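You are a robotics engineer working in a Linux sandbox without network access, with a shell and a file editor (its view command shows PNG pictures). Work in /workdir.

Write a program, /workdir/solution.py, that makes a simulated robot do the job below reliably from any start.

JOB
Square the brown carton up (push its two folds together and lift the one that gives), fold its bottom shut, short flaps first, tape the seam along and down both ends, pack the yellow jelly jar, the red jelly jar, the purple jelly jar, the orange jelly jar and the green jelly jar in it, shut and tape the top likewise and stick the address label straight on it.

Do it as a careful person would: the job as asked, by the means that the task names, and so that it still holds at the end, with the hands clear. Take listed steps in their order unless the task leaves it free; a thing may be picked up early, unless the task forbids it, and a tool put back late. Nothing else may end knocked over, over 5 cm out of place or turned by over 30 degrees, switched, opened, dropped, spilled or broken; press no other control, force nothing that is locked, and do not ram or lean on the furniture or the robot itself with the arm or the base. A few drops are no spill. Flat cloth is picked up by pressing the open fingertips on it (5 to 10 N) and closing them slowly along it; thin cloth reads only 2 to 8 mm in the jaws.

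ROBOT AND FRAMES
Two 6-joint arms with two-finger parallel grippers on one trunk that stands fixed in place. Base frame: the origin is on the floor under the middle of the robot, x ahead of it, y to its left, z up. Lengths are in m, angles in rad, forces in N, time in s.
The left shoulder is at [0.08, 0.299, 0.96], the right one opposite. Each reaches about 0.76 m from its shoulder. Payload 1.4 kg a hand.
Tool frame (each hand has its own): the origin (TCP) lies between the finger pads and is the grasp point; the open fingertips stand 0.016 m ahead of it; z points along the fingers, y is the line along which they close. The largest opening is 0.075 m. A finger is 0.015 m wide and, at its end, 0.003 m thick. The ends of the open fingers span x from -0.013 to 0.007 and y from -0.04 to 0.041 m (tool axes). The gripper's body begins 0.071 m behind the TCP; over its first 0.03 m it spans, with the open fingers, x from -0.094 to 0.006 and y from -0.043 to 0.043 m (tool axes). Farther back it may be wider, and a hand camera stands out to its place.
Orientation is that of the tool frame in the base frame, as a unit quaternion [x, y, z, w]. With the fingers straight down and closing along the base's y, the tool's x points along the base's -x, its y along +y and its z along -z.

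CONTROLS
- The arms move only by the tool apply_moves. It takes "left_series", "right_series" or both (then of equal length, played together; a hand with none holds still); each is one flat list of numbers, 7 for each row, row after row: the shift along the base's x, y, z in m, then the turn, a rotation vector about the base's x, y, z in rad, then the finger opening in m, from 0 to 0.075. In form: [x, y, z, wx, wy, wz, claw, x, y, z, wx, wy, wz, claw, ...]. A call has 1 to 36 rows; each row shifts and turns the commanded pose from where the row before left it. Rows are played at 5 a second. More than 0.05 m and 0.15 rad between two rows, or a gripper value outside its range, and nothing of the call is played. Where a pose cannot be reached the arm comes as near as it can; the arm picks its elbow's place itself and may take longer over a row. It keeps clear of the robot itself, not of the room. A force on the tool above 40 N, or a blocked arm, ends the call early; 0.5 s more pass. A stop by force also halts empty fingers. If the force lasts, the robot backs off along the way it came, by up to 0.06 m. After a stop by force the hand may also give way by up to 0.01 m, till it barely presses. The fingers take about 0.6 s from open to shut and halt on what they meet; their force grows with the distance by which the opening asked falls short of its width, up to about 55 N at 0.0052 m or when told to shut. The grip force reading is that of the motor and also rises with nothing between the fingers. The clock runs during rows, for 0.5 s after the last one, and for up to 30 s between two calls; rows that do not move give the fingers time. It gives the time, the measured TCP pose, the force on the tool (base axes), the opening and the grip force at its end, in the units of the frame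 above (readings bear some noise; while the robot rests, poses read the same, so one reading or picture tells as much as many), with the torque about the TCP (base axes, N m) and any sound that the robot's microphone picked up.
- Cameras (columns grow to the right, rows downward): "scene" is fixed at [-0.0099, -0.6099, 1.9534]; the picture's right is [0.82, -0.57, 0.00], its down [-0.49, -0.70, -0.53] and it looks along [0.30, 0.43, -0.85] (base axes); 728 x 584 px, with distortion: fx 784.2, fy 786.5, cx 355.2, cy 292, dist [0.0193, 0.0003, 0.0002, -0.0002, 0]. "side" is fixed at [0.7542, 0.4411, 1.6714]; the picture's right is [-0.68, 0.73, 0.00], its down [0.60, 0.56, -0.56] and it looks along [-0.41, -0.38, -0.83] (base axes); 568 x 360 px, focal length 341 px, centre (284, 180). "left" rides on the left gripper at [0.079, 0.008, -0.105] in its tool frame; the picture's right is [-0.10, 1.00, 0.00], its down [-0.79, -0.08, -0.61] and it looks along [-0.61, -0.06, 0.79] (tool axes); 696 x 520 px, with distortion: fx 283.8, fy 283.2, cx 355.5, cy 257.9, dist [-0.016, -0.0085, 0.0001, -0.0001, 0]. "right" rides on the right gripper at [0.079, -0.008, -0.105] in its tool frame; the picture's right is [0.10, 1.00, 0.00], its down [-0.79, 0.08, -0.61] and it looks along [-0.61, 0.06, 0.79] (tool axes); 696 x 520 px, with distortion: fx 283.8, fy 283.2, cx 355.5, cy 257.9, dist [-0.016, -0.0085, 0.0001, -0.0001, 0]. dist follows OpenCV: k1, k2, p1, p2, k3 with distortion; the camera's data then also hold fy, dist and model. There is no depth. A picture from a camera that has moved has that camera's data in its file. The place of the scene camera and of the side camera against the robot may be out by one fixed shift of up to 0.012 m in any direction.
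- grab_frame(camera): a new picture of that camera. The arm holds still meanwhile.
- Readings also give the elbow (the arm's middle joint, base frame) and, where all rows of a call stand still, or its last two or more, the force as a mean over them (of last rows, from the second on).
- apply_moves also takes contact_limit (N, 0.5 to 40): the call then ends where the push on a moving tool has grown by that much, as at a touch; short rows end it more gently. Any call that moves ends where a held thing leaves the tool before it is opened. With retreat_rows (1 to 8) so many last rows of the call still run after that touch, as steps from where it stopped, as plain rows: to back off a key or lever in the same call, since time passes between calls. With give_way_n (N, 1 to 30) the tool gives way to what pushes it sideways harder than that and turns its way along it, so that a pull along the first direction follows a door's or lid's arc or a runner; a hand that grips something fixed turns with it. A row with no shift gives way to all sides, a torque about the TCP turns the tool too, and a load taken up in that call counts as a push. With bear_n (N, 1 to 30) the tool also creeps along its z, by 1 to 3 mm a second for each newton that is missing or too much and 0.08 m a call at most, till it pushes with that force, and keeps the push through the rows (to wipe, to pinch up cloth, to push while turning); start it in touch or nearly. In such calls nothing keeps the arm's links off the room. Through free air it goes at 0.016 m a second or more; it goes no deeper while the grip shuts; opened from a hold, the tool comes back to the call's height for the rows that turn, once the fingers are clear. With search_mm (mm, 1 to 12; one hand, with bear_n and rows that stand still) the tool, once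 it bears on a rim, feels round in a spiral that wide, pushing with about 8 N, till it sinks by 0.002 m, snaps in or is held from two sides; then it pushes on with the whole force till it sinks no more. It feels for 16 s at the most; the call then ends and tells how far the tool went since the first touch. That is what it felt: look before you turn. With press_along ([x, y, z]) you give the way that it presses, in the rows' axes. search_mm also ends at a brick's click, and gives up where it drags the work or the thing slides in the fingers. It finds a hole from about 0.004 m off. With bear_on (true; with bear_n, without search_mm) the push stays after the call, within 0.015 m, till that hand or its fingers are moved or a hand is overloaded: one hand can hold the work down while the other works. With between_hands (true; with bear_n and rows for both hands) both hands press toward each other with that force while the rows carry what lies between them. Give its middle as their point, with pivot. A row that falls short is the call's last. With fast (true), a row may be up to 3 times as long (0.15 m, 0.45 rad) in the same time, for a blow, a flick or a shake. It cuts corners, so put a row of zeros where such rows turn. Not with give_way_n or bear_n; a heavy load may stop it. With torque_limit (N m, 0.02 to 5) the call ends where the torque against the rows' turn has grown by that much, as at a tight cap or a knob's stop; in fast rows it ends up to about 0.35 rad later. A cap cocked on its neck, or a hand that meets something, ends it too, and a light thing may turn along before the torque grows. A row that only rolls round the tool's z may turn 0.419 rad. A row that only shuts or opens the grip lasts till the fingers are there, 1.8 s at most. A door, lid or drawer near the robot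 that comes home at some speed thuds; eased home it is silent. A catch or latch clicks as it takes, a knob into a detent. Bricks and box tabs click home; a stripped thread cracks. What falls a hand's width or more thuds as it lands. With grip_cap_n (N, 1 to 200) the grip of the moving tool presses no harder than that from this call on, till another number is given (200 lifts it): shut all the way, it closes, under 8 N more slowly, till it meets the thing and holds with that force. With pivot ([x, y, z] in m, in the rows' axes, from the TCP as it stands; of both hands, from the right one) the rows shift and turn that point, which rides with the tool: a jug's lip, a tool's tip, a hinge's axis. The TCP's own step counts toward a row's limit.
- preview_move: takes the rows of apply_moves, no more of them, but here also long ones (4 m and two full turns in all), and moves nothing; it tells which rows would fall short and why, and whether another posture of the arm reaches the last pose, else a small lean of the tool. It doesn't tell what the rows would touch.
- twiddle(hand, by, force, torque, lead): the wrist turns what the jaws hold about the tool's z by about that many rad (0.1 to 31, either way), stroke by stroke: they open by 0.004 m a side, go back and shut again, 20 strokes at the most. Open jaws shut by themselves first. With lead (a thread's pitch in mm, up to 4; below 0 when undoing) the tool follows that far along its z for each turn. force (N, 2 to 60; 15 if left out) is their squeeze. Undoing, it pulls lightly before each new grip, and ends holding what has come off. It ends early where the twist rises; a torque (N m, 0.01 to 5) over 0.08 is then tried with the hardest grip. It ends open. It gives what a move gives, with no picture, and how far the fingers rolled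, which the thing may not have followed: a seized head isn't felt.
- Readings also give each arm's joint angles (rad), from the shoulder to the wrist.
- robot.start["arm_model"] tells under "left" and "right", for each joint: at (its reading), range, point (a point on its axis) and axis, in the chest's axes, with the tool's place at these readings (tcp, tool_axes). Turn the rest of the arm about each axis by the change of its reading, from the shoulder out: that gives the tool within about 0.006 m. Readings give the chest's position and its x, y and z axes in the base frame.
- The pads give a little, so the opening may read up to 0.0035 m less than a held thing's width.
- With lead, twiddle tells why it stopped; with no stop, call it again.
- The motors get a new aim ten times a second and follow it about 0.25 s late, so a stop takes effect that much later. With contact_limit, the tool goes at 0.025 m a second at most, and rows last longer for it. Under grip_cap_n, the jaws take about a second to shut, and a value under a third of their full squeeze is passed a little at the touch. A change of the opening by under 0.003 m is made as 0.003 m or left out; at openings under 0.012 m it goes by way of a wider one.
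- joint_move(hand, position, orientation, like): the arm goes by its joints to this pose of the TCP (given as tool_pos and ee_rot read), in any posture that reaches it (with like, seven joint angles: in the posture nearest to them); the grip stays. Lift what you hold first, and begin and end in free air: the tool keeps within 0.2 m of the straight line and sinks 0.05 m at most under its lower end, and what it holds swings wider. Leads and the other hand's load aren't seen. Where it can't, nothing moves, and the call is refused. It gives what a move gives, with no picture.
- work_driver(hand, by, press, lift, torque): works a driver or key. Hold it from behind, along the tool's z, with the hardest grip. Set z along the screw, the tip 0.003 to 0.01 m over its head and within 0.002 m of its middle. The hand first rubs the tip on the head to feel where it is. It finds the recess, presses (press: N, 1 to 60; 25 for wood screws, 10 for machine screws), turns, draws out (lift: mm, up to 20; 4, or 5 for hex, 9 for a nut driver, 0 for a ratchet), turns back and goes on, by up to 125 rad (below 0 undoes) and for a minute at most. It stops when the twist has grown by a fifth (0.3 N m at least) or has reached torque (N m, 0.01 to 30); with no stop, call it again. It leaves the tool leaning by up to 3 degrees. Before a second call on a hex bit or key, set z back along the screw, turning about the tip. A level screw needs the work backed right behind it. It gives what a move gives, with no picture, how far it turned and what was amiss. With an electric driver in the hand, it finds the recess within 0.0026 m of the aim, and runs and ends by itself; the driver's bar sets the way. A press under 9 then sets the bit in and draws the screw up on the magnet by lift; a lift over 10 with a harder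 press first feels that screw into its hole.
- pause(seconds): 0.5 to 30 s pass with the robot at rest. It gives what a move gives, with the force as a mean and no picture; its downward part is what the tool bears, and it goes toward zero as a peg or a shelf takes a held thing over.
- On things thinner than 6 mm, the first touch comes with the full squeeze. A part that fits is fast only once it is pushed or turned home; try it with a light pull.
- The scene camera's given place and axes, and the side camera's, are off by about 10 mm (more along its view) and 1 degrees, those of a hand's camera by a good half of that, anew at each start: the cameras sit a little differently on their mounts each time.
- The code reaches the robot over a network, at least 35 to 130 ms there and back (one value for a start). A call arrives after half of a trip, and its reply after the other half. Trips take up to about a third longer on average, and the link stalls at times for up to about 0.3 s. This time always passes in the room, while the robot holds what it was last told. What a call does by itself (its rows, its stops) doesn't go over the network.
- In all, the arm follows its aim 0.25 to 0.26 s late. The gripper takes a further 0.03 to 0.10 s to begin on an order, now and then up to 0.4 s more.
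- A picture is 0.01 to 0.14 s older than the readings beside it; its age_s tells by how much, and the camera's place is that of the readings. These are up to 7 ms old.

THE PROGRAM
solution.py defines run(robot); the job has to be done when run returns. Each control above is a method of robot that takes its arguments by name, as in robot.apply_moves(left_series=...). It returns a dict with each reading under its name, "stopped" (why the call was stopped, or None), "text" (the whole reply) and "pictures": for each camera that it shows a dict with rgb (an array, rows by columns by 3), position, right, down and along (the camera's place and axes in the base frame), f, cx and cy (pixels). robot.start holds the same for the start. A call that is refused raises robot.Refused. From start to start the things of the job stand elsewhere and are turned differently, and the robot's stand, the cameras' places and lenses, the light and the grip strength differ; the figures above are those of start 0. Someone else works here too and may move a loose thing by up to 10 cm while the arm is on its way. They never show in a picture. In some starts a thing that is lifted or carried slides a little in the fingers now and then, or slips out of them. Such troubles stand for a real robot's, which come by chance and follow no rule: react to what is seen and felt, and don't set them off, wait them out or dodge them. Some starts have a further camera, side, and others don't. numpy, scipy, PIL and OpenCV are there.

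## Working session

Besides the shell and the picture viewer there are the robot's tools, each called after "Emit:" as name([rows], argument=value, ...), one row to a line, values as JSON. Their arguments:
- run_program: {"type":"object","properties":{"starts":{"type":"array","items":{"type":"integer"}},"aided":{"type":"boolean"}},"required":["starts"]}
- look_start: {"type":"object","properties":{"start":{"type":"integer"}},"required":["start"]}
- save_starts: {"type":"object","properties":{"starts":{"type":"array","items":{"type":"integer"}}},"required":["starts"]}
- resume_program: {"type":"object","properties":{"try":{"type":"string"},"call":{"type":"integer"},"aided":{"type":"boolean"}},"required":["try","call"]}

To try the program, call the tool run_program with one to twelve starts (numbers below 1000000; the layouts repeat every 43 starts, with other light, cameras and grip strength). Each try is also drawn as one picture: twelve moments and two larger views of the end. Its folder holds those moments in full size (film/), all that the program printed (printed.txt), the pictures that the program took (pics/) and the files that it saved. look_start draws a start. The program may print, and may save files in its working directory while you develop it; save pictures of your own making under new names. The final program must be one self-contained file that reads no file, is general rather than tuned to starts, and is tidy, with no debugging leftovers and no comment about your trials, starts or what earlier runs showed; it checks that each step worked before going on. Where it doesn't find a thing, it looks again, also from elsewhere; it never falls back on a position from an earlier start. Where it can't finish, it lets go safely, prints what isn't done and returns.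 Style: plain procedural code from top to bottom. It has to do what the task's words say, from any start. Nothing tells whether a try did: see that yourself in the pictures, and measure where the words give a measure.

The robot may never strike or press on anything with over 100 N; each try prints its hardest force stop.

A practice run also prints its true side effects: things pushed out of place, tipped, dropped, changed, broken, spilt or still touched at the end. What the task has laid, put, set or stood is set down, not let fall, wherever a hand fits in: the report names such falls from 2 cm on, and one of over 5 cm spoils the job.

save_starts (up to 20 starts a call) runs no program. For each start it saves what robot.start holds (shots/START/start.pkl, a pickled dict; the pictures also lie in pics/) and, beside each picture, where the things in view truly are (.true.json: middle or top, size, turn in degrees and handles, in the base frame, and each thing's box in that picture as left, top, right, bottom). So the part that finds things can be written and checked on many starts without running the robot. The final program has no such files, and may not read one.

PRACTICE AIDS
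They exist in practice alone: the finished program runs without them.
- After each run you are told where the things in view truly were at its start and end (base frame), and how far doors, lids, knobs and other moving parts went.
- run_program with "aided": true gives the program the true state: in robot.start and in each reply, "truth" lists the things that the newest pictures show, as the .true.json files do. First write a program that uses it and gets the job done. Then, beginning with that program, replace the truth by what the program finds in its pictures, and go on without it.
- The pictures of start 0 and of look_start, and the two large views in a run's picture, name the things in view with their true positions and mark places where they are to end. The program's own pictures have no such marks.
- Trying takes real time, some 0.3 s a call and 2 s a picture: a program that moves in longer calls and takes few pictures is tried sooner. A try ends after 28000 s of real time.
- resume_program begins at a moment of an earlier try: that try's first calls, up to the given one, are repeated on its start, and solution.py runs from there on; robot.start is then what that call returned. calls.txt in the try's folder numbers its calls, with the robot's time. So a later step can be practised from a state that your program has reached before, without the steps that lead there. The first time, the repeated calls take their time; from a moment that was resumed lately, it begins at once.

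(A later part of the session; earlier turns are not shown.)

```bash
cd /workdir && cat src/j_close.py src/p_job.py
```

```text
# ---------------------------------------------------------------- folding the flaps shut

LEFT_FLAP, RIGHT_FLAP, NEAR_FLAP, FAR_FLAP = range(4)
CREASE_MOMENT, FLAP_REST = (0.31, 0.31, 0.46, 0.46), 50
ACROSS_FLAT, ACROSS_WIDE = pointing(90, 33, 90), pointing(90, 25)
NEAR_TOUCH = 0.06, 0.0, pointing(75, 35, 90)
NEAR_CORNER, STRADDLE, ROOF_FORCE, WEDGED = 0.036, -0.028, 16, 87.5


def at(u, w, z, R, claw=0.0, push=(0, 0, 0)):
    return on(S.box, (u, w, z), R, claw, push)


def on_flap(flap, angle, r, along, R, claw=0.0, press=0.0, off=0.0):
    """Fingertips on the outside of a flap that stands at this angle, r from its crease; of open jaws, the outer one."""
    out, a, R = (-EX, EX, -EY, EY)[flap], rad(angle), R(angle) if callable(R) else R
    crease = out * HALF_LENGTH - CARD * EZ + along * EY if flap < NEAR_FLAP else out * HALF_WIDTH + along * EX
    face, lies = out * np.cos(a) + EZ * np.sin(a), EZ * np.cos(a) - out * np.sin(a)
    inward = -R[:, 1] * np.sign(R[:, 1] @ out) * claw / 2
    return at(*crease + r * lies + (0.005 + off) * face + inward, R, claw, -press * face)


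def endwise(angle):
    """The right hand's axes on its flap: flatter than the flap's normal, so that the soft wrist gives way toward the flap's edge."""
    return pointing(188, np.interp(angle, (15, 100), (82, 55)))


def set_flap(flap, angle):
    expect(flaps=np.where(np.arange(4) == flap, angle, S.box.flaps))


def braced(hand, path):
    """The hand's path, and one on which the other hand stays and takes up its level push."""
    p, R, claw, push = S.aim[OTHER[hand]]
    if not busy(OTHER[hand]):
        return {hand: path}
    against = [np.r_[w[3][:2], 0, np.cross(w[0] - p, w[3][:3]) * EZ * holds_flap(OTHER[hand])] for w in path]
    return {hand: path, OTHER[hand]: [(p, R, claw, push * (0, 0, 1, 1, 1, 0) - a) for a in against]}


def fold(hand, flap, *touch, end=90, hold=0, halfway=None):
    """The fingertips follow a flap round its crease; they may then press it down to hold the carton."""
    start = S.box.flaps[flap]
    moment, ramp = (CREASE_MOMENT[flap], 15) if start < 10 else (0.85 * CREASE_MOMENT[flap], 35)
    move(hand, on_flap(flap, start, *touch, off=0.012), on_flap(flap, start, *touch, off=-0.002), speed=0.06)
    way = [on_flap(flap, a, *touch, press=moment / touch[0] * np.clip((a - start) / ramp, 0, 1)) for a in np.linspace(start, end, 9)[1:]]
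    for k in (0, 2, 4, 6):
        if halfway and k == 4:
            halfway()
        move_both(braced(hand, way[k:k + 2]), speed=0.04)
        if np.linalg.norm(where(hand)[0] - S.aim[hand][0]) > 0.035:
            raise Trouble("a flap did not fold")
    if hold:
        push_with(hand, -hold * EZ)
        settle(hand, within=0.004, most=4)
    note("fold", flap, tip_in(S.box, hand) * 1000, tsum())
    set_flap(flap, end)


def unfold(hand, flap, *touch):
    """Lets the flap spring up, and stops clear of it."""
    S.trim[hand] = np.zeros(6)
    move(hand, on_flap(flap, FLAP_REST, *touch, off=0.015), speed=0.06)
    set_flap(flap, FLAP_REST)


def square_up():
    """While the right hand holds the far wall, the left one pushes the left flap round till the corners are square."""
    def pusher(skew, off, press):
        a = rad(skew)
        out = vec(-np.sin(a), np.cos(a), 0)
        return on(squared, vec(-HALF_LENGTH - NEAR_CORNER * np.cos(a), HALF_WIDTH - NEAR_CORNER * np.sin(a), 0.058) + off * out, ACROSS_FLAT, 0.0, -press * out)

    skew = S.box.skew
    squared = frame(S.box.middle + S.box.axes @ (HALF_WIDTH * vec(np.cos(rad(skew)), np.sin(rad(skew)) - 1, 0)), S.box.axes)
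    travel(LEFT, pusher(skew, 0.04, 0))
    move(LEFT, pusher(skew, 0.006, 0), pusher((skew + 85) / 2, 0.006, 2), pusher(85, 0.006, 2), speed=0.05)
    expect(x=squared.middle[0], y=squared.middle[1], skew=90)


def pinch_flap(hand, flap, u, r, R, outward=0):
    """Takes a long flap between the jaws, r from its crease, and holds it as it stands or some degrees farther out."""
    def grip(angle, claw):
        side, skew = (1 if flap == FAR_FLAP else -1), rad(S.box.skew)
        crease, bent = vec(u + side * HALF_WIDTH * np.cos(skew), side * (HALF_WIDTH * np.sin(skew) + CARD / 2), 0), rot_x(side * rad(angle))
        return at(*crease + bent @ (r * EZ + R @ TIP), bent @ R, claw)

    for _ in range(3):
        angle = S.box.flaps[flap] - outward
        travel(hand, backed(grip(angle, 0.04), 0.05))
        move(hand, grip(angle, 0.04), speed=0.08)
        settle(hand, within=0.003)
        close(hand)
        if holds_flap(hand):
            return
        let_go_of_flap(hand)
        see_carton(0.01, 4, 3, 6)
    raise Trouble("a flap was missed")


def let_go_of_flap(hand):
    ease(hand)
    move(hand, *[pose(hand, claw=0.02)] * 3)
    shift(hand, -0.07 * S.aim[hand][1][:, 2], speed=0.08)


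def hold_far_flap(to_bend):
    if not holds_flap(RIGHT):
        grip = (0.088, 0.052, pointing(180, 70 if S.box.under < 45 else 57)) if to_bend else (0.025, FLAP - 0.017, pointing(180, 40))
        pinch_flap(RIGHT, FAR_FLAP, *grip)


def draw_into_place():
    """If the standing carton is off the working place, the right hand draws it there by the far flap."""
    bent = S.box.flaps[FAR_FLAP] > 20
    for _ in range(2):
        goal, yaw = working_place()
        if np.linalg.norm((goal - S.box.middle)[:2]) < 0.014 and abs(yaw - S.box.yaw) < 4.5:
            break
        note("draw")
        hold_far_flap(bent)
        (p, R), Q = where(RIGHT), rot_z(rad(yaw - S.box.yaw))
        move(RIGHT, pose(RIGHT, goal + Q @ (p - S.box.middle * (1, 1, 0)), Q @ R), speed=0.04)
        settle(RIGHT, within=0.003, most=4)
        expect(x=goal[0], y=goal[1], yaw=yaw)
        if bent:
            let_go_of_flap(RIGHT)
        see_carton(0.008, 3, 2, 4)


def bend_left_flap():
    """The right hand holds the far flap meanwhile."""
    fold(LEFT, LEFT_FLAP, 0.06, HALF_WIDTH - NEAR_CORNER, ACROSS_FLAT, end=100)
    unfold(LEFT, LEFT_FLAP, 0.055, 0.02, ACROSS_FLAT)
    shift(LEFT, 0.05 * EZ)
    see_carton(0.008, 3, 2, (8, 3, 3, 3))


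def hold_near_flap():
    pinch_flap(LEFT, NEAR_FLAP, -0.05, 0.066, pointing(90, 4, -90), 5)


def change_holding_hand():
    hold_near_flap()
    let_go_of_flap(RIGHT)
    see_carton(0.005, 2, 2, (5, 3, 3, 3))


def fold_right_flap():
    """The left hand holds the near flap meanwhile. The flap wedges the corners square; the right hand ends keeping it level."""
    touch = 0.062, NEAR_CORNER - HALF_WIDTH, endwise
    travel(RIGHT, on_flap(RIGHT_FLAP, S.box.flaps[RIGHT_FLAP], *touch, off=0.025))
    fold(RIGHT, RIGHT_FLAP, *touch, end=100)
    middle = S.box.middle + S.box.axes[:, 0] * HALF_WIDTH * (np.cos(rad(WEDGED)) - np.cos(rad(S.box.skew)))
    expect(x=middle[0], y=middle[1], skew=WEDGED)
    touch = 0.04, 0.005, pointing(188, 68)
    unfold(RIGHT, RIGHT_FLAP, *touch)
    fold(RIGHT, RIGHT_FLAP, *touch, end=88)
    push_with(RIGHT, -5.5 * EZ)
    settle(RIGHT, within=0.002, most=3, in_depth=True)
    note("kept", tip_in(S.box, RIGHT) * 1000, force(RIGHT), terr(S.box), tsum())


def straddle_short_flaps():
    """The left hand folds its flap and slides on till it has one short flap under each finger."""
    let_go_of_flap(LEFT)
    touch = 0.058, STRADDLE, rot_y(-rad(10)) @ ACROSS_WIDE, WIDE
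    travel(LEFT, on_flap(LEFT_FLAP, FLAP_REST, *touch, off=0.025))
    see_carton(0.005, 2, 1, (6, 4, 2, 2))
    fold(LEFT, LEFT_FLAP, *touch, end=92)
    move_both(braced(LEFT, [at(-0.002, STRADDLE, 0.005, touch[2], WIDE, (1, 0, -3.2))]), speed=0.02)
    settle(LEFT, within=0.002, most=2)
    note("slid", tip_in(S.box, LEFT) * 1000, tip_in(S.box, RIGHT) * 1000, terr(S.box), tsum())
    move_both(braced(LEFT, [at(0, STRADDLE, -0.005, ACROSS_WIDE, WIDE, (0, 0, -4.5))]), speed=0.02)
    settle(LEFT, within=0.002, most=2)
    ease(RIGHT)
    move(RIGHT, at(0.11, 0, 0.02, pointing(188, 68)), at(0.15, 0.02, 0.06, pointing(180, 68), 0.04), speed=0.07)
    expect(flaps=[98, 98, *S.box.flaps[2:]])
    see_carton(0.005, 2, 0, (3, 20, 2, 2))
    if S.box.flaps[RIGHT_FLAP] < 70:
        raise Trouble("a short flap sprang up")


def turn_far_flap(angle):
    """The right hand, which grips the far flap, bends it about its crease."""
    (p, R), crease, u = where(RIGHT), S.box.middle + HALF_WIDTH * S.box.axes[:, 1], S.box.axes[:, 0]
    push, by = S.aim[RIGHT][3] * (1, 1, 0, 0, 0, 1) + np.r_[-2 * EZ, 0.35 * u], angle - S.box.flaps[FAR_FLAP]
    for a in np.linspace(0, rad(by), 2 + int(abs(by) / 22))[1:]:
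        move(RIGHT, (crease + turn(u * a) @ (p - crease), turn(u * a) @ R, 0.0, push), speed=0.04)
        if not holds_flap(RIGHT) or np.linalg.norm(miss(RIGHT)[:3]) > 0.018:
            raise Trouble("the far flap is jammed")
    set_flap(FAR_FLAP, angle)


def fold_near_flap(halfway=None):
    travel(LEFT, on_flap(NEAR_FLAP, S.box.flaps[NEAR_FLAP], *NEAR_TOUCH, off=0.025))
    fold(LEFT, NEAR_FLAP, *NEAR_TOUCH, hold=15, halfway=halfway)


def bend_long_flaps():
    """The far flap keeps the short ones down till the near one is over them, and then makes way for it."""
    hold_far_flap(True)
    turn_far_flap(56)
    ease(LEFT)
    move(LEFT, *[at(0, STRADDLE - w, z, ACROSS_WIDE, WIDE) for w, z in ((0, 0.01), (0.02, 0.05), (0.04, 0.1))], speed=0.06)
    fold_near_flap(lambda: turn_far_flap(42))
    let_go_of_flap(RIGHT)
    expect(flaps=[90, 90, 90, 27])
    see_carton(0.005, 2, 0, (0, 0, 3, 6))


def shut_far_flap():
    touch = 0.058, 0.07, pointing(205, 50)
    travel(RIGHT, on_flap(FAR_FLAP, S.box.flaps[FAR_FLAP], *touch, off=0.025))
    fold(RIGHT, FAR_FLAP, *touch, hold=14)


def shut_near_flap():
    """The left hand ends holding both long flaps down near the left end, and the right one lets go."""
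    touch = 0.056, -0.065, pointing(90, 8, -90), 0.036
    travel(LEFT, on_flap(NEAR_FLAP, S.box.flaps[NEAR_FLAP], *touch, off=0.025))
    see_carton(0.005, 2, 0, (0, 0, 6, 3))
    fold(LEFT, NEAR_FLAP, *touch, hold=ROOF_FORCE)
    ease(RIGHT)
    shift(RIGHT, S.box.axes @ (0.04, 0.02, 0.06), speed=0.06)
    see_carton(0.005, 2, 0, (0, 0, 3, 3))
    if min(S.box.flaps[2:]) < 75:
        raise Trouble("the long flaps are not down")


# ---------------------------------------------------------------- after a trouble

def back_off(hand):
    """Takes the hand off the work; it lets go of all but a thing that it carries."""
    if S.grip[hand] and not (holds_gun(hand) or holds_jar(hand) or S.grip[hand].name == LABEL):
        S.things[S.grip[hand].name] = S.taken_from[S.grip[hand].name]
        unhold(hand)
    ease(hand)
    if not S.grip[hand] and holds(hand, -1, 1):
        move(hand, *[pose(hand, claw=opening(hand) + 0.015)] * 3)
    p, R = where(hand)
    inside = S.box and S.box.stance == STANDING and (abs(tip_in(S.box, hand)[:2]) < (HALF_LENGTH, HALF_WIDTH)).all()
    if inside or S.grip[hand]:
        shift(hand, max(0.08, S.box.middle[2] + 0.13 - p[2]) * EZ, speed=0.08)
    else:
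        shift(hand, 0.06 * unit(EZ - 2 * R[:, 2]), speed=0.08)


def put_back(hand):
    if S.grip[hand].name == GUN:
        put_gun_back()
    elif S.grip[hand].name in JARS:
        stand_jar(hand, S.taken_from[S.grip[hand].name].p)


def withdraw():
    """Empties the hands and takes them out of the way, as far as that can be done."""
    for hand in HANDS:
        with suppress(Trouble):
            back_off(hand)
    for hand in sorted(HANDS, key=lambda h: bool(S.grip[h])):
        with suppress(Trouble):
            if S.grip[hand]:
                put_back(hand)
            rest(hand)


def persist(step, *arguments):
    """Does a step; after a trouble it takes the hands away, looks at the carton again and tries anew."""
    for attempt in range(5):
        try:
            if attempt and S.box:
                see_carton(0.015, 6, 8 * (S.box.skew > 10), 22 * (S.box.stance == STANDING))
            return step(*arguments)
        except (Trouble, ValueError) as trouble:
            print(f"{step.__name__.replace('_', ' ')}: {trouble}")
            withdraw()
    raise Trouble("a step failed again and again")


# ---------------------------------------------------------------- the job

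def square_carton():
    if S.box.skew < 25:
        clear_the_way()
        open_up()
    if S.box.stance == LYING:
        stand_up()


def fold_short_flaps():
    hold_far_flap(False)
    if S.box.skew < 80:
        square_up()
    else:
        travel(LEFT, on_flap(LEFT_FLAP, S.box.flaps[LEFT_FLAP], 0.06, HALF_WIDTH - NEAR_CORNER, ACROSS_FLAT, off=0.03))
        see_carton(0.005, 2)
    bend_left_flap()
    change_holding_hand()
    fold_right_flap()
    straddle_short_flaps()


def fold_shut():
    """Goes on from wherever the flaps stand."""
    draw_into_place()
    if S.box.flaps[FAR_FLAP] < 20:
        fold_short_flaps()
        bend_long_flaps()
    elif S.box.flaps[NEAR_FLAP] < 40:
        hold_near_flap()
    shut_far_flap()
    if holds_flap(LEFT):
        let_go_of_flap(LEFT)
        fold_near_flap()
    if busy(LEFT):
        unfold(LEFT, NEAR_FLAP, *NEAR_TOUCH)
    shut_near_flap()


def shut_and_tape():
    if RIGHT in S.untaped:
        put_gun_back()
        fold_shut()
        tape_right_half()
        S.untaped.remove(RIGHT)
        lift_off(LEFT)
        rest(LEFT)
    if LEFT in S.untaped:
        tape_left_half()
        S.untaped.remove(LEFT)
        lift_off(RIGHT)
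        rest(RIGHT)
    put_gun_back()
    views = look_at_top()
    S.untaped = {hand for hand in HANDS if min(S.box.flaps[2:]) < 78 or tape_missing(views, hand)}
    if S.untaped:
        raise Trouble("the tape does not cover the seam")


def turn_over():
    if S.box.under < 45:
        tip_over()
    if S.box.stance == LYING:
        stand_up()
        let_go_of_flap(RIGHT)
    S.untaped = set(HANDS)
    expect(flaps=[0] * 4, skew=90)
    rest(RIGHT)


def stick_label():
    if not S.grip[LEFT]:
        turn_for_label()
        take_label()
    lay_label()


STEPS = [("finding the things", survey), ("squaring the carton up", square_carton), ("shutting and taping the bottom", shut_and_tape),
         ("turning the carton over", turn_over), *[(f"packing the {name} jar", pack_jar, name) for name in JARS],
         ("shutting and taping the top", shut_and_tape), ("sticking the label on", stick_label)]


def run(robot):
    begin(robot)
    for done, (title, *step) in enumerate(STEPS):
        note("STEP", done, title)
        try:
            persist(*step)
        except Trouble:
            print("Not done: " + ", ".join(title for title, *_ in STEPS[done:]))
            return
    print("The carton is packed, taped and labelled.")
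```

```bash
cd /workdir && cat src/d_carton.py src/e_see.py src/f_find.py
```

```text
# ---------------------------------------------------------------- the carton's shape
# Its frame: u along the seam, w across it, z out of the opening that is worked on, origin in that opening's middle.
# Flaps, in this order: at -u, +u (the short ones), -w, +w (the long ones); they stand at 0 and lie shut at 90 degrees.

HALF_LENGTH, HALF_WIDTH, WALL, FLAP, CARD = 0.11, 0.075, 0.101, 0.076, 0.0035
CLUTTER, BACK = 0.075, 0.7
LYING, STANDING = 90, 0


def carton(x, y, table, yaw, skew, flaps, stance, under):
    """The carton at rest on the table, with its walls and flaps as boxes."""
    across = vec(np.cos(rad(skew)), np.sin(rad(skew)), 0)
    aslant = vec(across[1], -across[0], 0)
    parts = []
    for k, (to, along, half, out) in enumerate([(-HALF_LENGTH * EX, across, HALF_WIDTH, -aslant), (HALF_LENGTH * EX, across, HALF_WIDTH, aslant),
                                                (-HALF_WIDTH * across, EX, HALF_LENGTH, -EY), (HALF_WIDTH * across, EX, HALF_LENGTH, EY)]):
        sunk = CARD * (k < 2)
        parts.append((to + out * CARD / 2 - EZ * WALL / 2, (along, EZ, out), (half, WALL / 2 - sunk)))
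        for up, a, hinge in ((EZ, rad(flaps[k]), 0), (-EZ, rad(under), WALL)):
            lies, face = up * np.cos(a) - out * np.sin(a), out * np.cos(a) + up * np.sin(a)
            parts.append((to - EZ * hinge - up * sunk + face * CARD / 2 + lies * FLAP / 2, (along, lies, face), (half - 0.003, FLAP / 2)))
    axes = rot_z(rad(yaw)) @ rot_x(rad(stance))
    height = CARD + (HALF_WIDTH * across[1] if stance == LYING else WALL + (FLAP - CARD) * (under < 45))
    middle = vec(x, y, table + height)
    boxes = [(middle + axes @ m, axes @ np.array(A).T, vec(*half, CARD / 2)) for m, A, half in parts]
    return SimpleNamespace(middle=middle, axes=axes, table=table, yaw=yaw, skew=skew, flaps=np.array(flaps, float),
                           stance=stance, under=under, boxes=boxes)


def body(box):
    return box.middle - box.axes[:, 2] * WALL / 2


def carton_boxes():
    return S.box.boxes if S.box else []


# ---------------------------------------------------------------- seeing

def project(view, points):
    """Pixels of points, and which of them the picture shows beside the arms."""
    local = (points - view["place"]) @ view["axes"]
    xy = local[..., :2] / np.maximum(local[..., 2:], 0.02)
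    K, dist = lens(view)
    r2 = np.minimum((xy * xy).sum(-1, keepdims=True), 3)
    pixels = xy * (1 + dist[0] * r2 + dist[1] * r2 * r2) * (K[0, 0], K[1, 1]) + K[:2, 2]
    index = np.clip(pixels + 0.5, 0, np.array(view["free"].shape[::-1]) - 1).astype(int)
    return pixels, view["free"][index[..., 1], index[..., 0]] & (local[..., 2] > 0.03)


def free_pixels(view):
    """Where neither the arms nor the picture's border are in the way."""
    free = np.zeros(view["rgb"].shape[:2], np.uint8)
    free[4:-4, 4:-4] = 1
    around = np.vstack([np.eye(3), -np.eye(3), CORNERS / np.sqrt(3)])
    outlines = [project(dict(view, free=free), ball[:3] + around * (ball[3] * 1.1 + 0.002))[0] for ball in view["arms"]
                if (ball[:3] - view["place"]) @ view["axes"][:, 2] > ball[3] + 0.02]
    if view["hand"] in HANDS:
        errors = S.errors[view["hand"]]
        tool = dict(view, place=view["mount"][0] + errors[6:9], axes=turn(errors[9:]) @ view["mount"][1], free=free)
        inner, outer = view["claw"] / 2 - 0.003, view["claw"] / 2 + 0.004
        finger = np.array([(0.009, inner, 0.017), (0.009, outer + 0.002, 0.017), (-0.012, inner, 0.017), (-0.09, inner, -0.04),
                           (-0.09, outer + 0.03, -0.04), (0.01, outer + 0.032, -0.038), (0.01, inner, -0.05), (0.01, outer + 0.03, -0.055)])
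        palm = np.array([(x, y, z) for x in (-0.094, 0.01) for y in (-0.055, 0.055) for z in (-0.04, -0.085)])
        outlines += [project(tool, part)[0] for part in (finger, finger * (1, -1, 1), palm)]
    for outline in outlines:
        cv2.fillConvexPoly(free, cv2.convexHull(outline.astype(np.int32)), 0)
    return free > 0


def sample(image, pixels):
    flat = pixels.reshape(-1, pixels.shape[-2], 2).astype(np.float32)
    return cv2.remap(image, flat, None, cv2.INTER_LINEAR).reshape(pixels.shape[:-1] + image.shape[2:])


def grid(low, high, z, step):
    x, y = np.meshgrid(np.arange(low[0], high[0], step), np.arange(low[1], high[1], step), indexing="ij")
    return np.stack([x, y, np.full_like(x, z)], -1)


def consensus(views, points):
    """For each point the median colour over the views that show it; zero where none does."""
    layers, count = np.zeros((len(views), *points.shape), np.float32), 0
    for view, layer in zip(views, layers):
        pixels, shown = project(view, points)
        layer[:] = np.where(shown[..., None], sample(view["smooth"], pixels), np.inf)
        count = count + shown[None, ..., None]
    layers.sort(axis=0)
    middle = np.take_along_axis(layers, np.maximum(count - 1, 0) // 2, 0) + np.take_along_axis(layers, count // 2, 0)
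    return np.where(count > 0, middle / 2, 0)[0]


# An outline is a set of points on edges, the edges' directions, and boxes that can hide them.

CORNERS = np.array([(a, b, c) for a in (-1, 1) for b in (-1, 1) for c in (-1, 1)], float)
ALONG_EDGE = np.array([-0.75, -0.45, -0.15, 0.15, 0.45, 0.75])
EDGE_POINTS = np.array([np.roll([t, a, b], k) for k in range(3) for a in (-1, 1) for b in (-1, 1) for t in ALONG_EDGE])
EDGE_WAYS = np.repeat(np.eye(3), 4 * len(ALONG_EDGE), axis=0)


def box_edges(boxes, sides=2):
    count = 4 * len(ALONG_EDGE) * sides
    return (np.vstack([m + (EDGE_POINTS[:count] * half) @ A.T for m, A, half in boxes]),
            np.vstack([EDGE_WAYS[:count] @ A.T for _, A, _ in boxes]))


def circle(middle, radius, count=24):
    a = np.linspace(0, 2 * np.pi, count, endpoint=False)
    return middle + radius * np.column_stack([np.cos(a), np.sin(a), 0 * a]), np.column_stack([-np.sin(a), np.cos(a), 0 * a])


def drum(middle, radius, half_height):
    """Boxes that fill an upright cylinder."""
    return [(middle, rot_z(a), vec(0.92 * radius, 0.38 * radius, half_height)) for a in np.arange(4) * np.pi / 4]


def outline_at(p, R, edges, boxes):
    return np.vstack([e[0] for e in edges]) @ R.T + p, np.vstack([e[1] for e in edges]) @ R.T, boxes_at(p, R, boxes)


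def boxes_at(p, R, boxes):
    return [(p + R @ middle, R @ axes, half) for middle, axes, half in boxes]


def hidden(points, eye, boxes):
    out = np.zeros(len(points), bool)
    for middle, axes, half in boxes:
        start, way = (points - middle) @ axes, (eye - points) @ axes + 1e-9
        a, b = (0.0003 - half - start) / way, (half - 0.0003 - start) / way
        out |= np.maximum(np.minimum(a, b).max(1), 0) < np.minimum(np.maximum(a, b).min(1), 1)
    return out


def across_edges(view, outline, reach):
    """The outline's visible points: which they are, their pixels, the normals there, and how much edge lies along these."""
    points, ways, boxes = outline
    pixels, shown = project(view, points)
    along = project(view, points + 0.001 * ways)[0] - pixels
    length = np.linalg.norm(along, axis=1, keepdims=True)
    keep = np.flatnonzero(shown & (length[:, 0] > 0.15) & ~hidden(points, view["place"], boxes))
    along = along[keep] / length[keep]
    normal = along[:, ::-1] * (1, -1)
    if not len(keep):
        return keep, pixels[keep], normal, np.zeros((0, 2 * reach + 1))
    line = pixels[keep, None] + np.arange(-reach - 1, reach + 2)[:, None] * normal[:, None]
    colours = np.array([sample(view["smooth"], line + t * along[:, None]) for t in (-4, -2, 0, 2, 4)])
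    steps = colours[:, :, 2:] - colours[:, :, :-2]
    strength = np.maximum(np.linalg.norm(steps.mean(0), axis=2) - np.linalg.norm(steps.std(0), axis=2), 0)
    index = np.clip(line[:, 1:-1], 0, np.array(view["free"].shape[::-1]) - 1).astype(int)
    return keep, pixels[keep], normal, strength * view["free"][index[..., 1], index[..., 0]]


def support(views, outline, tolerance=1.5):
    """Which points lie on an edge in the pictures (0 to 1), summed over the views, and in how many they are visible."""
    found, visible = np.zeros((2, len(outline[0])))
    reach = int(2 * tolerance) + 1
    for view in views:
        keep, _, _, strength = across_edges(view, outline, reach + 1)
        found[keep] += (edge_peaks(strength) * np.exp(-0.5 * (np.arange(-reach, reach + 1) / tolerance) ** 2)).max(1, initial=0)
        visible[keep] += 1
    return found, visible


def edge_peaks(strength):
    inner = strength[:, 1:-1]
    return inner ** 2 / (inner ** 2 + 36) * (inner >= np.maximum(strength[:, :-2], strength[:, 2:]))


def agreement(views, outline, tolerance=1.5):
    found, visible = support(views, outline, tolerance)
    return found.sum() / (visible.sum() + 5)


def fit_edges(views, shape, x, spread, scales=(4, 3, 3, 2, 1.5, 1.2)):
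    """Tunes the numbers x, each about as far as its spread, till shape(x) lies on the pictures' edges."""
    x0, spread = np.array(x, float), np.array(spread, float)
    z = np.zeros(len(x0))
    for scale in scales:
        outline = shape(x0 + z * spread)
        moved = np.array([shape(x0 + (z + 0.01 * d) * spread)[0] for d in np.eye(len(z))])
        reach = int(2.5 * scale) + 1
        offsets, slopes, peaks = np.arange(-reach, reach + 1), [], []
        for view in views:
            keep, pixels, normal, strength = across_edges(view, outline, reach + 1)
            slopes.append(np.einsum("kni,ni->nk", project(view, moved[:, keep])[0] - pixels, normal) / 0.01)
            peaks.append(edge_peaks(strength))
        slopes, peaks, change = np.vstack(slopes), np.vstack(peaks), np.zeros(len(z))
        for _ in range(4):
            weight = peaks * np.exp(-0.5 * ((offsets - (slopes @ change)[:, None]) / scale) ** 2)
            weight /= (weight.sum(1, keepdims=True) + 0.25) * (scale + 2) ** 2
            change = np.linalg.solve(slopes.T @ (slopes * weight.sum(1, keepdims=True)) + np.eye(len(z)), slopes.T @ (weight @ offsets) - z)
        z += change
    return x0 + z * spread, agreement(views, shape(x0 + z * spread))


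def best_matches(layers, points, pattern, yaws, count):
    """Slides and turns a pattern (for each top-down layer, rows of x, y and weight); gives x, y, yaw and score of its best places."""
    step = points[1, 0, 0] - points[0, 0, 0]
    size = int(max(np.hypot(*rows[:, :2].T).max() for rows in pattern) / step) + 2
    best, best_yaw = np.full((2, *points.shape[:2]), -1.0)
    for yaw in yaws:
        score = 0
        for layer, rows in zip(layers, pattern):
            kernel = np.zeros((2 * size + 1, 2 * size + 1), np.float32)
            np.add.at(kernel, tuple(np.round(rows[:, :2] @ rot_z(rad(yaw))[:2, :2].T / step).astype(int).T + size), rows[:, 2])
            score = score + cv2.filter2D(layer.astype(np.float32), -1, kernel, borderType=cv2.BORDER_CONSTANT)
        best_yaw[score > best], best = yaw, np.maximum(best, score)
    peaks = np.dstack([points[..., :2], best_yaw, best])[best == ndimage.maximum_filter(best, 7)]
    return peaks[np.argsort(-peaks[:, 3])[:count]]


# ---------------------------------------------------------------- finding the things

TABLE_LOW, TABLE_HIGH = (0.2, -0.8), (0.8, 0.72)
# hue, its tolerance, least and most saturation, least and most brightness
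COLOURS = {"yellow": (48, 9, 0.5, 1.2, 0.35, 1.2), "red": (-2, 15, 0.3, 1.2, 0.15, 1.2), "purple": (-62, 48, 0.15, 1.2, 0.08, 0.75),
           "orange": (25, 8, 0.48, 1.2, 0.4, 1.2), "green": (95, 30, 0.2, 1.2, 0.15, 1.2), "brown": (37, 20, 0.14, 0.65, 0.3, 1.2),
           "white": (0, 400, -1, 0.17, 0.55, 1.2), "dark": (0, 400, -1, 1.2, -1, 0.42)}


def colour_map(view, name):
    hue, tolerance, pale, vivid, dim, bright = COLOURS[name]
    h, s, v = cv2.split(cv2.cvtColor(view["smooth"] / 255, cv2.COLOR_RGB2HSV))
    margins = [(tolerance - abs((h - hue + 180) % 360 - 180)) / 4, (s - pale) / 0.1, (vivid - s) / 0.1, (v - dim) / 0.1, (bright - v) / 0.1]
    return np.clip(0.5 + np.min(margins, axis=0), 0, 1)


def colour_layer(views, points, name):
    """How many of the views that show each point give it that colour, as a share."""
    total, count = 0, 0.3
    for view in views:
        pixels, shown = project(view, points)
        total, count = total + shown * sample(colour_map(view, name), pixels), count + shown
    return total / count


def edge_layer(views, points):
    """How much of an edge the views agree on at each point, from 0 to 1."""
    top = consensus(views, points)
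    slope = np.linalg.norm([ndimage.gaussian_filter(top, (0.8, 0.8, 0), order=o) for o in ((1, 0, 0), (0, 1, 0))], axis=(0, 3))
    return ndimage.gaussian_filter(slope ** 2 / (slope ** 2 + 4), 0.8)


def weighted(points, total):
    return np.column_stack([points[:, :2], np.full(len(points), total / len(points))])


def patch(x0, x1, y0, y1):
    return grid((x0 + 0.001, y0 + 0.001), (x1, y1), 0, 0.002).reshape(-1, 3)


def ring(x, y, inner, outer):
    points = patch(-outer, outer, -outer, outer)
    distance = np.linalg.norm(points, axis=1)
    return points[(distance >= inner) & (distance <= outer)] + (x, y, 0)


def window(near, z):
    return grid(*((TABLE_LOW, TABLE_HIGH) if near is None else (near[:2] - 0.3, near[:2] + 0.3)), z, 0.002)


# The tape gun's frame: origin in the roller's middle, x away from the handle, y toward the roll, z along the roller.
# A jar's origin is in its foot; the label's is in its middle, with x toward the feeder's back.
GUN, LABEL, JARS = "tape gun", "address label", ("yellow", "red", "purple", "orange", "green")
ROLL, HANDLE = vec(-0.102, 0.0596, 0), (vec(-0.226, 0.0335, 0), np.eye(3), vec(0.063, 0.009, 0.0145))
JAR_RADIUS, JAR_HEIGHT, LABEL_HALF = 0.025, 0.065, vec(0.057, 0.038, 0)


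def kind(height, edges, boxes, layer, patterns, yaws, spread, nudges=()):
    """How a thing lies on the table, its edges and body, and the colours that it shows from above at the layer's height."""
    return SimpleNamespace(height=height, edges=edges, boxes=boxes, layer=layer, patterns=patterns, yaws=yaws, spread=spread, nudges=nudges)


FEEDER_RIM = np.vstack([patch(-0.025, 0.075, 0.042, 0.056), patch(-0.025, 0.075, -0.056, -0.042), patch(0.062, 0.078, -0.042, 0.042)])
KINDS = {name: kind(0, [circle(EZ * JAR_HEIGHT, 0.0234), circle(EZ * 0.0525, 0.0234)], drum(EZ * JAR_HEIGHT / 2, 0.024, JAR_HEIGHT / 2), 0.064,
                    {name: [weighted(ring(0, 0, 0, 0.023), 0.8), weighted(ring(0, 0, 0.028, 0.038), -0.55)],
                     "edge": [weighted(ring(0, 0, 0.021, 0.026), 0.6), weighted(ring(0, 0, 0, 0.016), -0.6)]}, [0], (0.005, 0.005, 0.001, 0.01))
         for name in JARS}
KINDS[GUN] = kind(0.029, [circle(ROLL + s * 0.025 * EZ, r, n) for s in (-1, 1) for r, n in ((0.053, 36), (0.0366, 24))]
                  + [circle(s * 0.025 * EZ, 0.011, 12) for s in (-1, 1)] + [box_edges([HANDLE], 3)],
                  [HANDLE] + drum(ROLL, 0.053, 0.025) + drum(0 * EZ, 0.011, 0.025), 0.05,
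                  {"red": [weighted(ring(*ROLL[:2], 0, 0.034), 0.5), weighted(ring(*ROLL[:2], 0.04, 0.05), -0.4),
                           weighted(patch(-0.28, -0.17, 0.024, 0.042), 0.5), weighted(patch(-0.28, -0.17, -0.001, 0.011), -0.2),
                           weighted(patch(-0.28, -0.17, 0.055, 0.067), -0.2)]}, np.arange(-60, 61, 2), (0.01, 0.01, 0.002, 3),
                  [(ROLL - rot_z(rad(a)) @ ROLL, a) for a in (-8, -4, 4, 8)])
KINDS[LABEL] = kind(0.075, [box_edges([(0 * EZ, np.eye(3), LABEL_HALF)])], [(vec(0.026, 0, -0.039), np.eye(3), vec(0.059, 0.06, 0.036))], 0.075,
                    {"white": [weighted(patch(-0.055, 0.055, -0.036, 0.036), 0.6), weighted(FEEDER_RIM, -0.3)], "dark": [weighted(FEEDER_RIM, 0.4)]},
                    np.arange(-70, 71, 2), (0.01, 0.01, 0.002, 3), [(0.006 * d, 0) for d in (EX, -EX, EY, -EY)])


def thing(name, p, R):
    overhang = [(0 * EZ, np.eye(3), LABEL_HALF + 0.003)] * (name == LABEL)
    return SimpleNamespace(p=p, R=R, boxes=boxes_at(p, R, KINDS[name].boxes + overhang))


def thing_outline(name, p, R):
    points, ways, boxes = outline_at(p, R, KINDS[name].edges, KINDS[name].boxes)
    return points, ways, boxes + (S.box.boxes if S.box and S.box.skew > 10 else [])


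def find_thing(views, name, last=None):
    """The thing where it stands on the table, or None; glare may hide its colour, so its last place is tried by its edges too."""
    sort, near = KINDS[name], last and last.p
    points = window(near, S.table + sort.layer)
    layers = [colour_layer(views, points, what) if what in COLOURS else edge_layer(views, points) for what in sort.patterns]
    vacant = gaps(np.dstack([points[..., :2], points[..., 2] * 0 + S.table + 0.03, points[..., 2] * 0]), thing_boxes(name)) > 0.004
    pattern = [np.vstack(rows) for rows in sort.patterns.values()]
    peaks = best_matches([layer * vacant * (points[..., 0] < BACK + 0.05) for layer in layers], points, pattern, sort.yaws, 5)
    if last:
        peaks = [*peaks, (*last.p[:2], yaw_of(last.R), 0.35)]

    def fit(p, yaw, rough):
        x, score = fit_edges(views, lambda v: thing_outline(name, v[:3], rot_z(rad(v[3]))), [*p[:2], S.table + sort.height, yaw], sort.spread)
        return score + 0.5 * (rough - 0.4), x[:3], x[3], rough

    _, p, yaw, rough = best = max((fit(peak[:2], *peak[2:]) for peak in peaks), key=lambda f: f[0])
    score, p, yaw, _ = max([best] + [fit(p + rot_z(rad(yaw)) @ by, yaw + a, rough) for by, a in sort.nudges], key=lambda f: f[0])
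    note(name, round(score, 2), round(rough, 2))
    return thing(name, p, rot_z(rad(yaw))) if score - 0.5 * max(rough - 0.4, 0) > 0.45 else None


def carton_outline(box):
    return *box_edges(box.boxes), box.boxes


def numbers(box):
    return vec(*box.middle[:2], box.table, box.yaw, box.skew, *box.flaps)


def remade(box, x):
    return carton(*x[:5], x[5:], box.stance, box.under)


def fit_carton(views, box, spread):
    x, score = fit_edges(views, lambda v: carton_outline(remade(box, v)), numbers(box), spread)
    return remade(box, x), score


def find_flat_carton(views, table, table_spread):
    edges, _, boxes = carton_outline(carton(0, 0, 0, 0, 2, [0] * 4, LYING, 0))
    lines = edges[~hidden(edges, EZ, boxes)]
    pattern = [np.vstack([weighted(lines, 1), weighted(np.vstack([lines + 0.009 * c for c in CORNERS[::2]]), -1)]),
               weighted(patch(-0.185, 0.185, -0.125, 0.125), 0.6)]
    points = window(None, table + 0.009)
    layers = [edge_layer(views, points), colour_layer(views, points, "brown")]
    fits = [fit_carton(views, carton(x, y, table, yaw, 2, [0] * 4, LYING, 0), [0.01, 0.01, table_spread, 2] + [0.1] * 5)
            for x, y, yaw, _ in best_matches(layers, points, pattern, np.arange(-150, -29, 1.5), 3)]
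    box, score = max(fits, key=lambda fit: fit[1])
    note("flat", round(score, 2))
    return box if score > 0.45 else None


def place_scene_camera(view):
    """Learns the fixed camera's errors from the edges of the things that the hands' cameras have found."""
    parts = [carton_outline(S.box)] + [thing_outline(name, t.p, t.R) for name, t in S.things.items()]
    points, ways, boxes = np.vstack([p[0] for p in parts]), np.vstack([p[1] for p in parts]), [b for p in parts for b in p[2]]
    shown = ~hidden(points, view["place"], boxes)
    points, ways, middle = points[shown] - view["place"], ways[shown], S.box.middle - view["place"]

    def seen_as(x):
        """x: the camera's shift, then its turn beyond that which keeps it on the carton."""
        Q = turn(x[3:] - np.cross(middle, x[:3]) / (middle @ middle))
        return view["place"] + (points - x[:3]) @ Q, ways @ Q, [], Q

    trials = [np.r_[0, 0, 0, view["axes"] @ (a, b, 0)] for a in np.arange(-0.04, 0.041, 0.005) for b in np.arange(-0.04, 0.041, 0.005)]
    trials.sort(key=lambda x: -agreement([view], seen_as(x)[:3], 3))
    x, score = max((fit_edges([view], lambda v: seen_as(v)[:3], x, [0.02] * 6, (5, 4, 3, 3, 2, 2, 1.5, 1.2)) for x in trials[:6]), key=lambda fit: fit[1])
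    S.errors[SCENE] = np.r_[x[:3], rotvec(seen_as(x)[3])]
    note("scene", round(score, 2), S.errors[SCENE])


def shrunk(view, by):
    smooth, free = (cv2.resize(a.astype(np.float32), None, fx=1 / by, fy=1 / by, interpolation=cv2.INTER_AREA) for a in (view["smooth"], view["free"]))
    return dict(view, smooth=smooth, free=free > 0.99, f=view["f"] / by, fy=view.get("fy", view["f"]) / by,
                cx=(view["cx"] + 0.5) / by - 0.5, cy=(view["cy"] + 0.5) / by - 0.5)


def follow_carton(views, box, place, yaw, skew, flaps):
    """The carton that the pictures show near the expected one, given how far each of its measures may be off."""
    spread = vec(place, place, 0.0015 if box.stance == LYING else 0.0002, yaw, skew, *np.broadcast_to(flaps, 4)) + 1e-4
    rough = [shrunk(v, 3) if v["hand"] in HANDS else v for v in views]

    def worth(x, pictures, tolerance):
        return agreement(pictures, carton_outline(remade(box, x)), tolerance) - 0.002 * (((x - numbers(box)) / spread) ** 2).sum()

    def fit(x, pictures, scales):
        return fit_edges(pictures, lambda v: carton_outline(remade(box, v)), x, np.minimum(spread, [0.01, 0.01, 1, 3, 4, 5, 5, 5, 5]), scales)[0]

    def with_best_flaps(x, pictures):
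        for k in 5 + np.flatnonzero(spread[5:] > 2):
            trials = [np.r_[x[:k], a, x[k + 1:]] for a in numbers(box)[k] + np.arange(-2.5 * spread[k], 2.5 * spread[k], 3) if -20 < a < 109]
            x = max([x] + trials, key=lambda t: worth(t, pictures, 1.5))
        return x

    starts = numbers(box) + spread * np.random.default_rng(0).normal(size=(int(20 + 6000 * place), 9)) * vec(1, 1, 0, 1, 1, 0, 0, 0, 0)
    starts = sorted([numbers(box), *starts], key=lambda x: -worth(x, rough, 4))[:8]
    starts = sorted((fit(x, rough, (4, 3, 2, 1.5)) for x in starts), key=lambda x: -worth(x, rough, 1.5))[:3]
    fits = [fit(fit(with_best_flaps(x, rough), rough, (2, 1.5)), views, (3, 2, 1.5, 1.2)) for x in starts]
    x = max(fits, key=lambda t: worth(t, views, 1.5))
    return remade(box, x), agreement(views, carton_outline(remade(box, x)))
```

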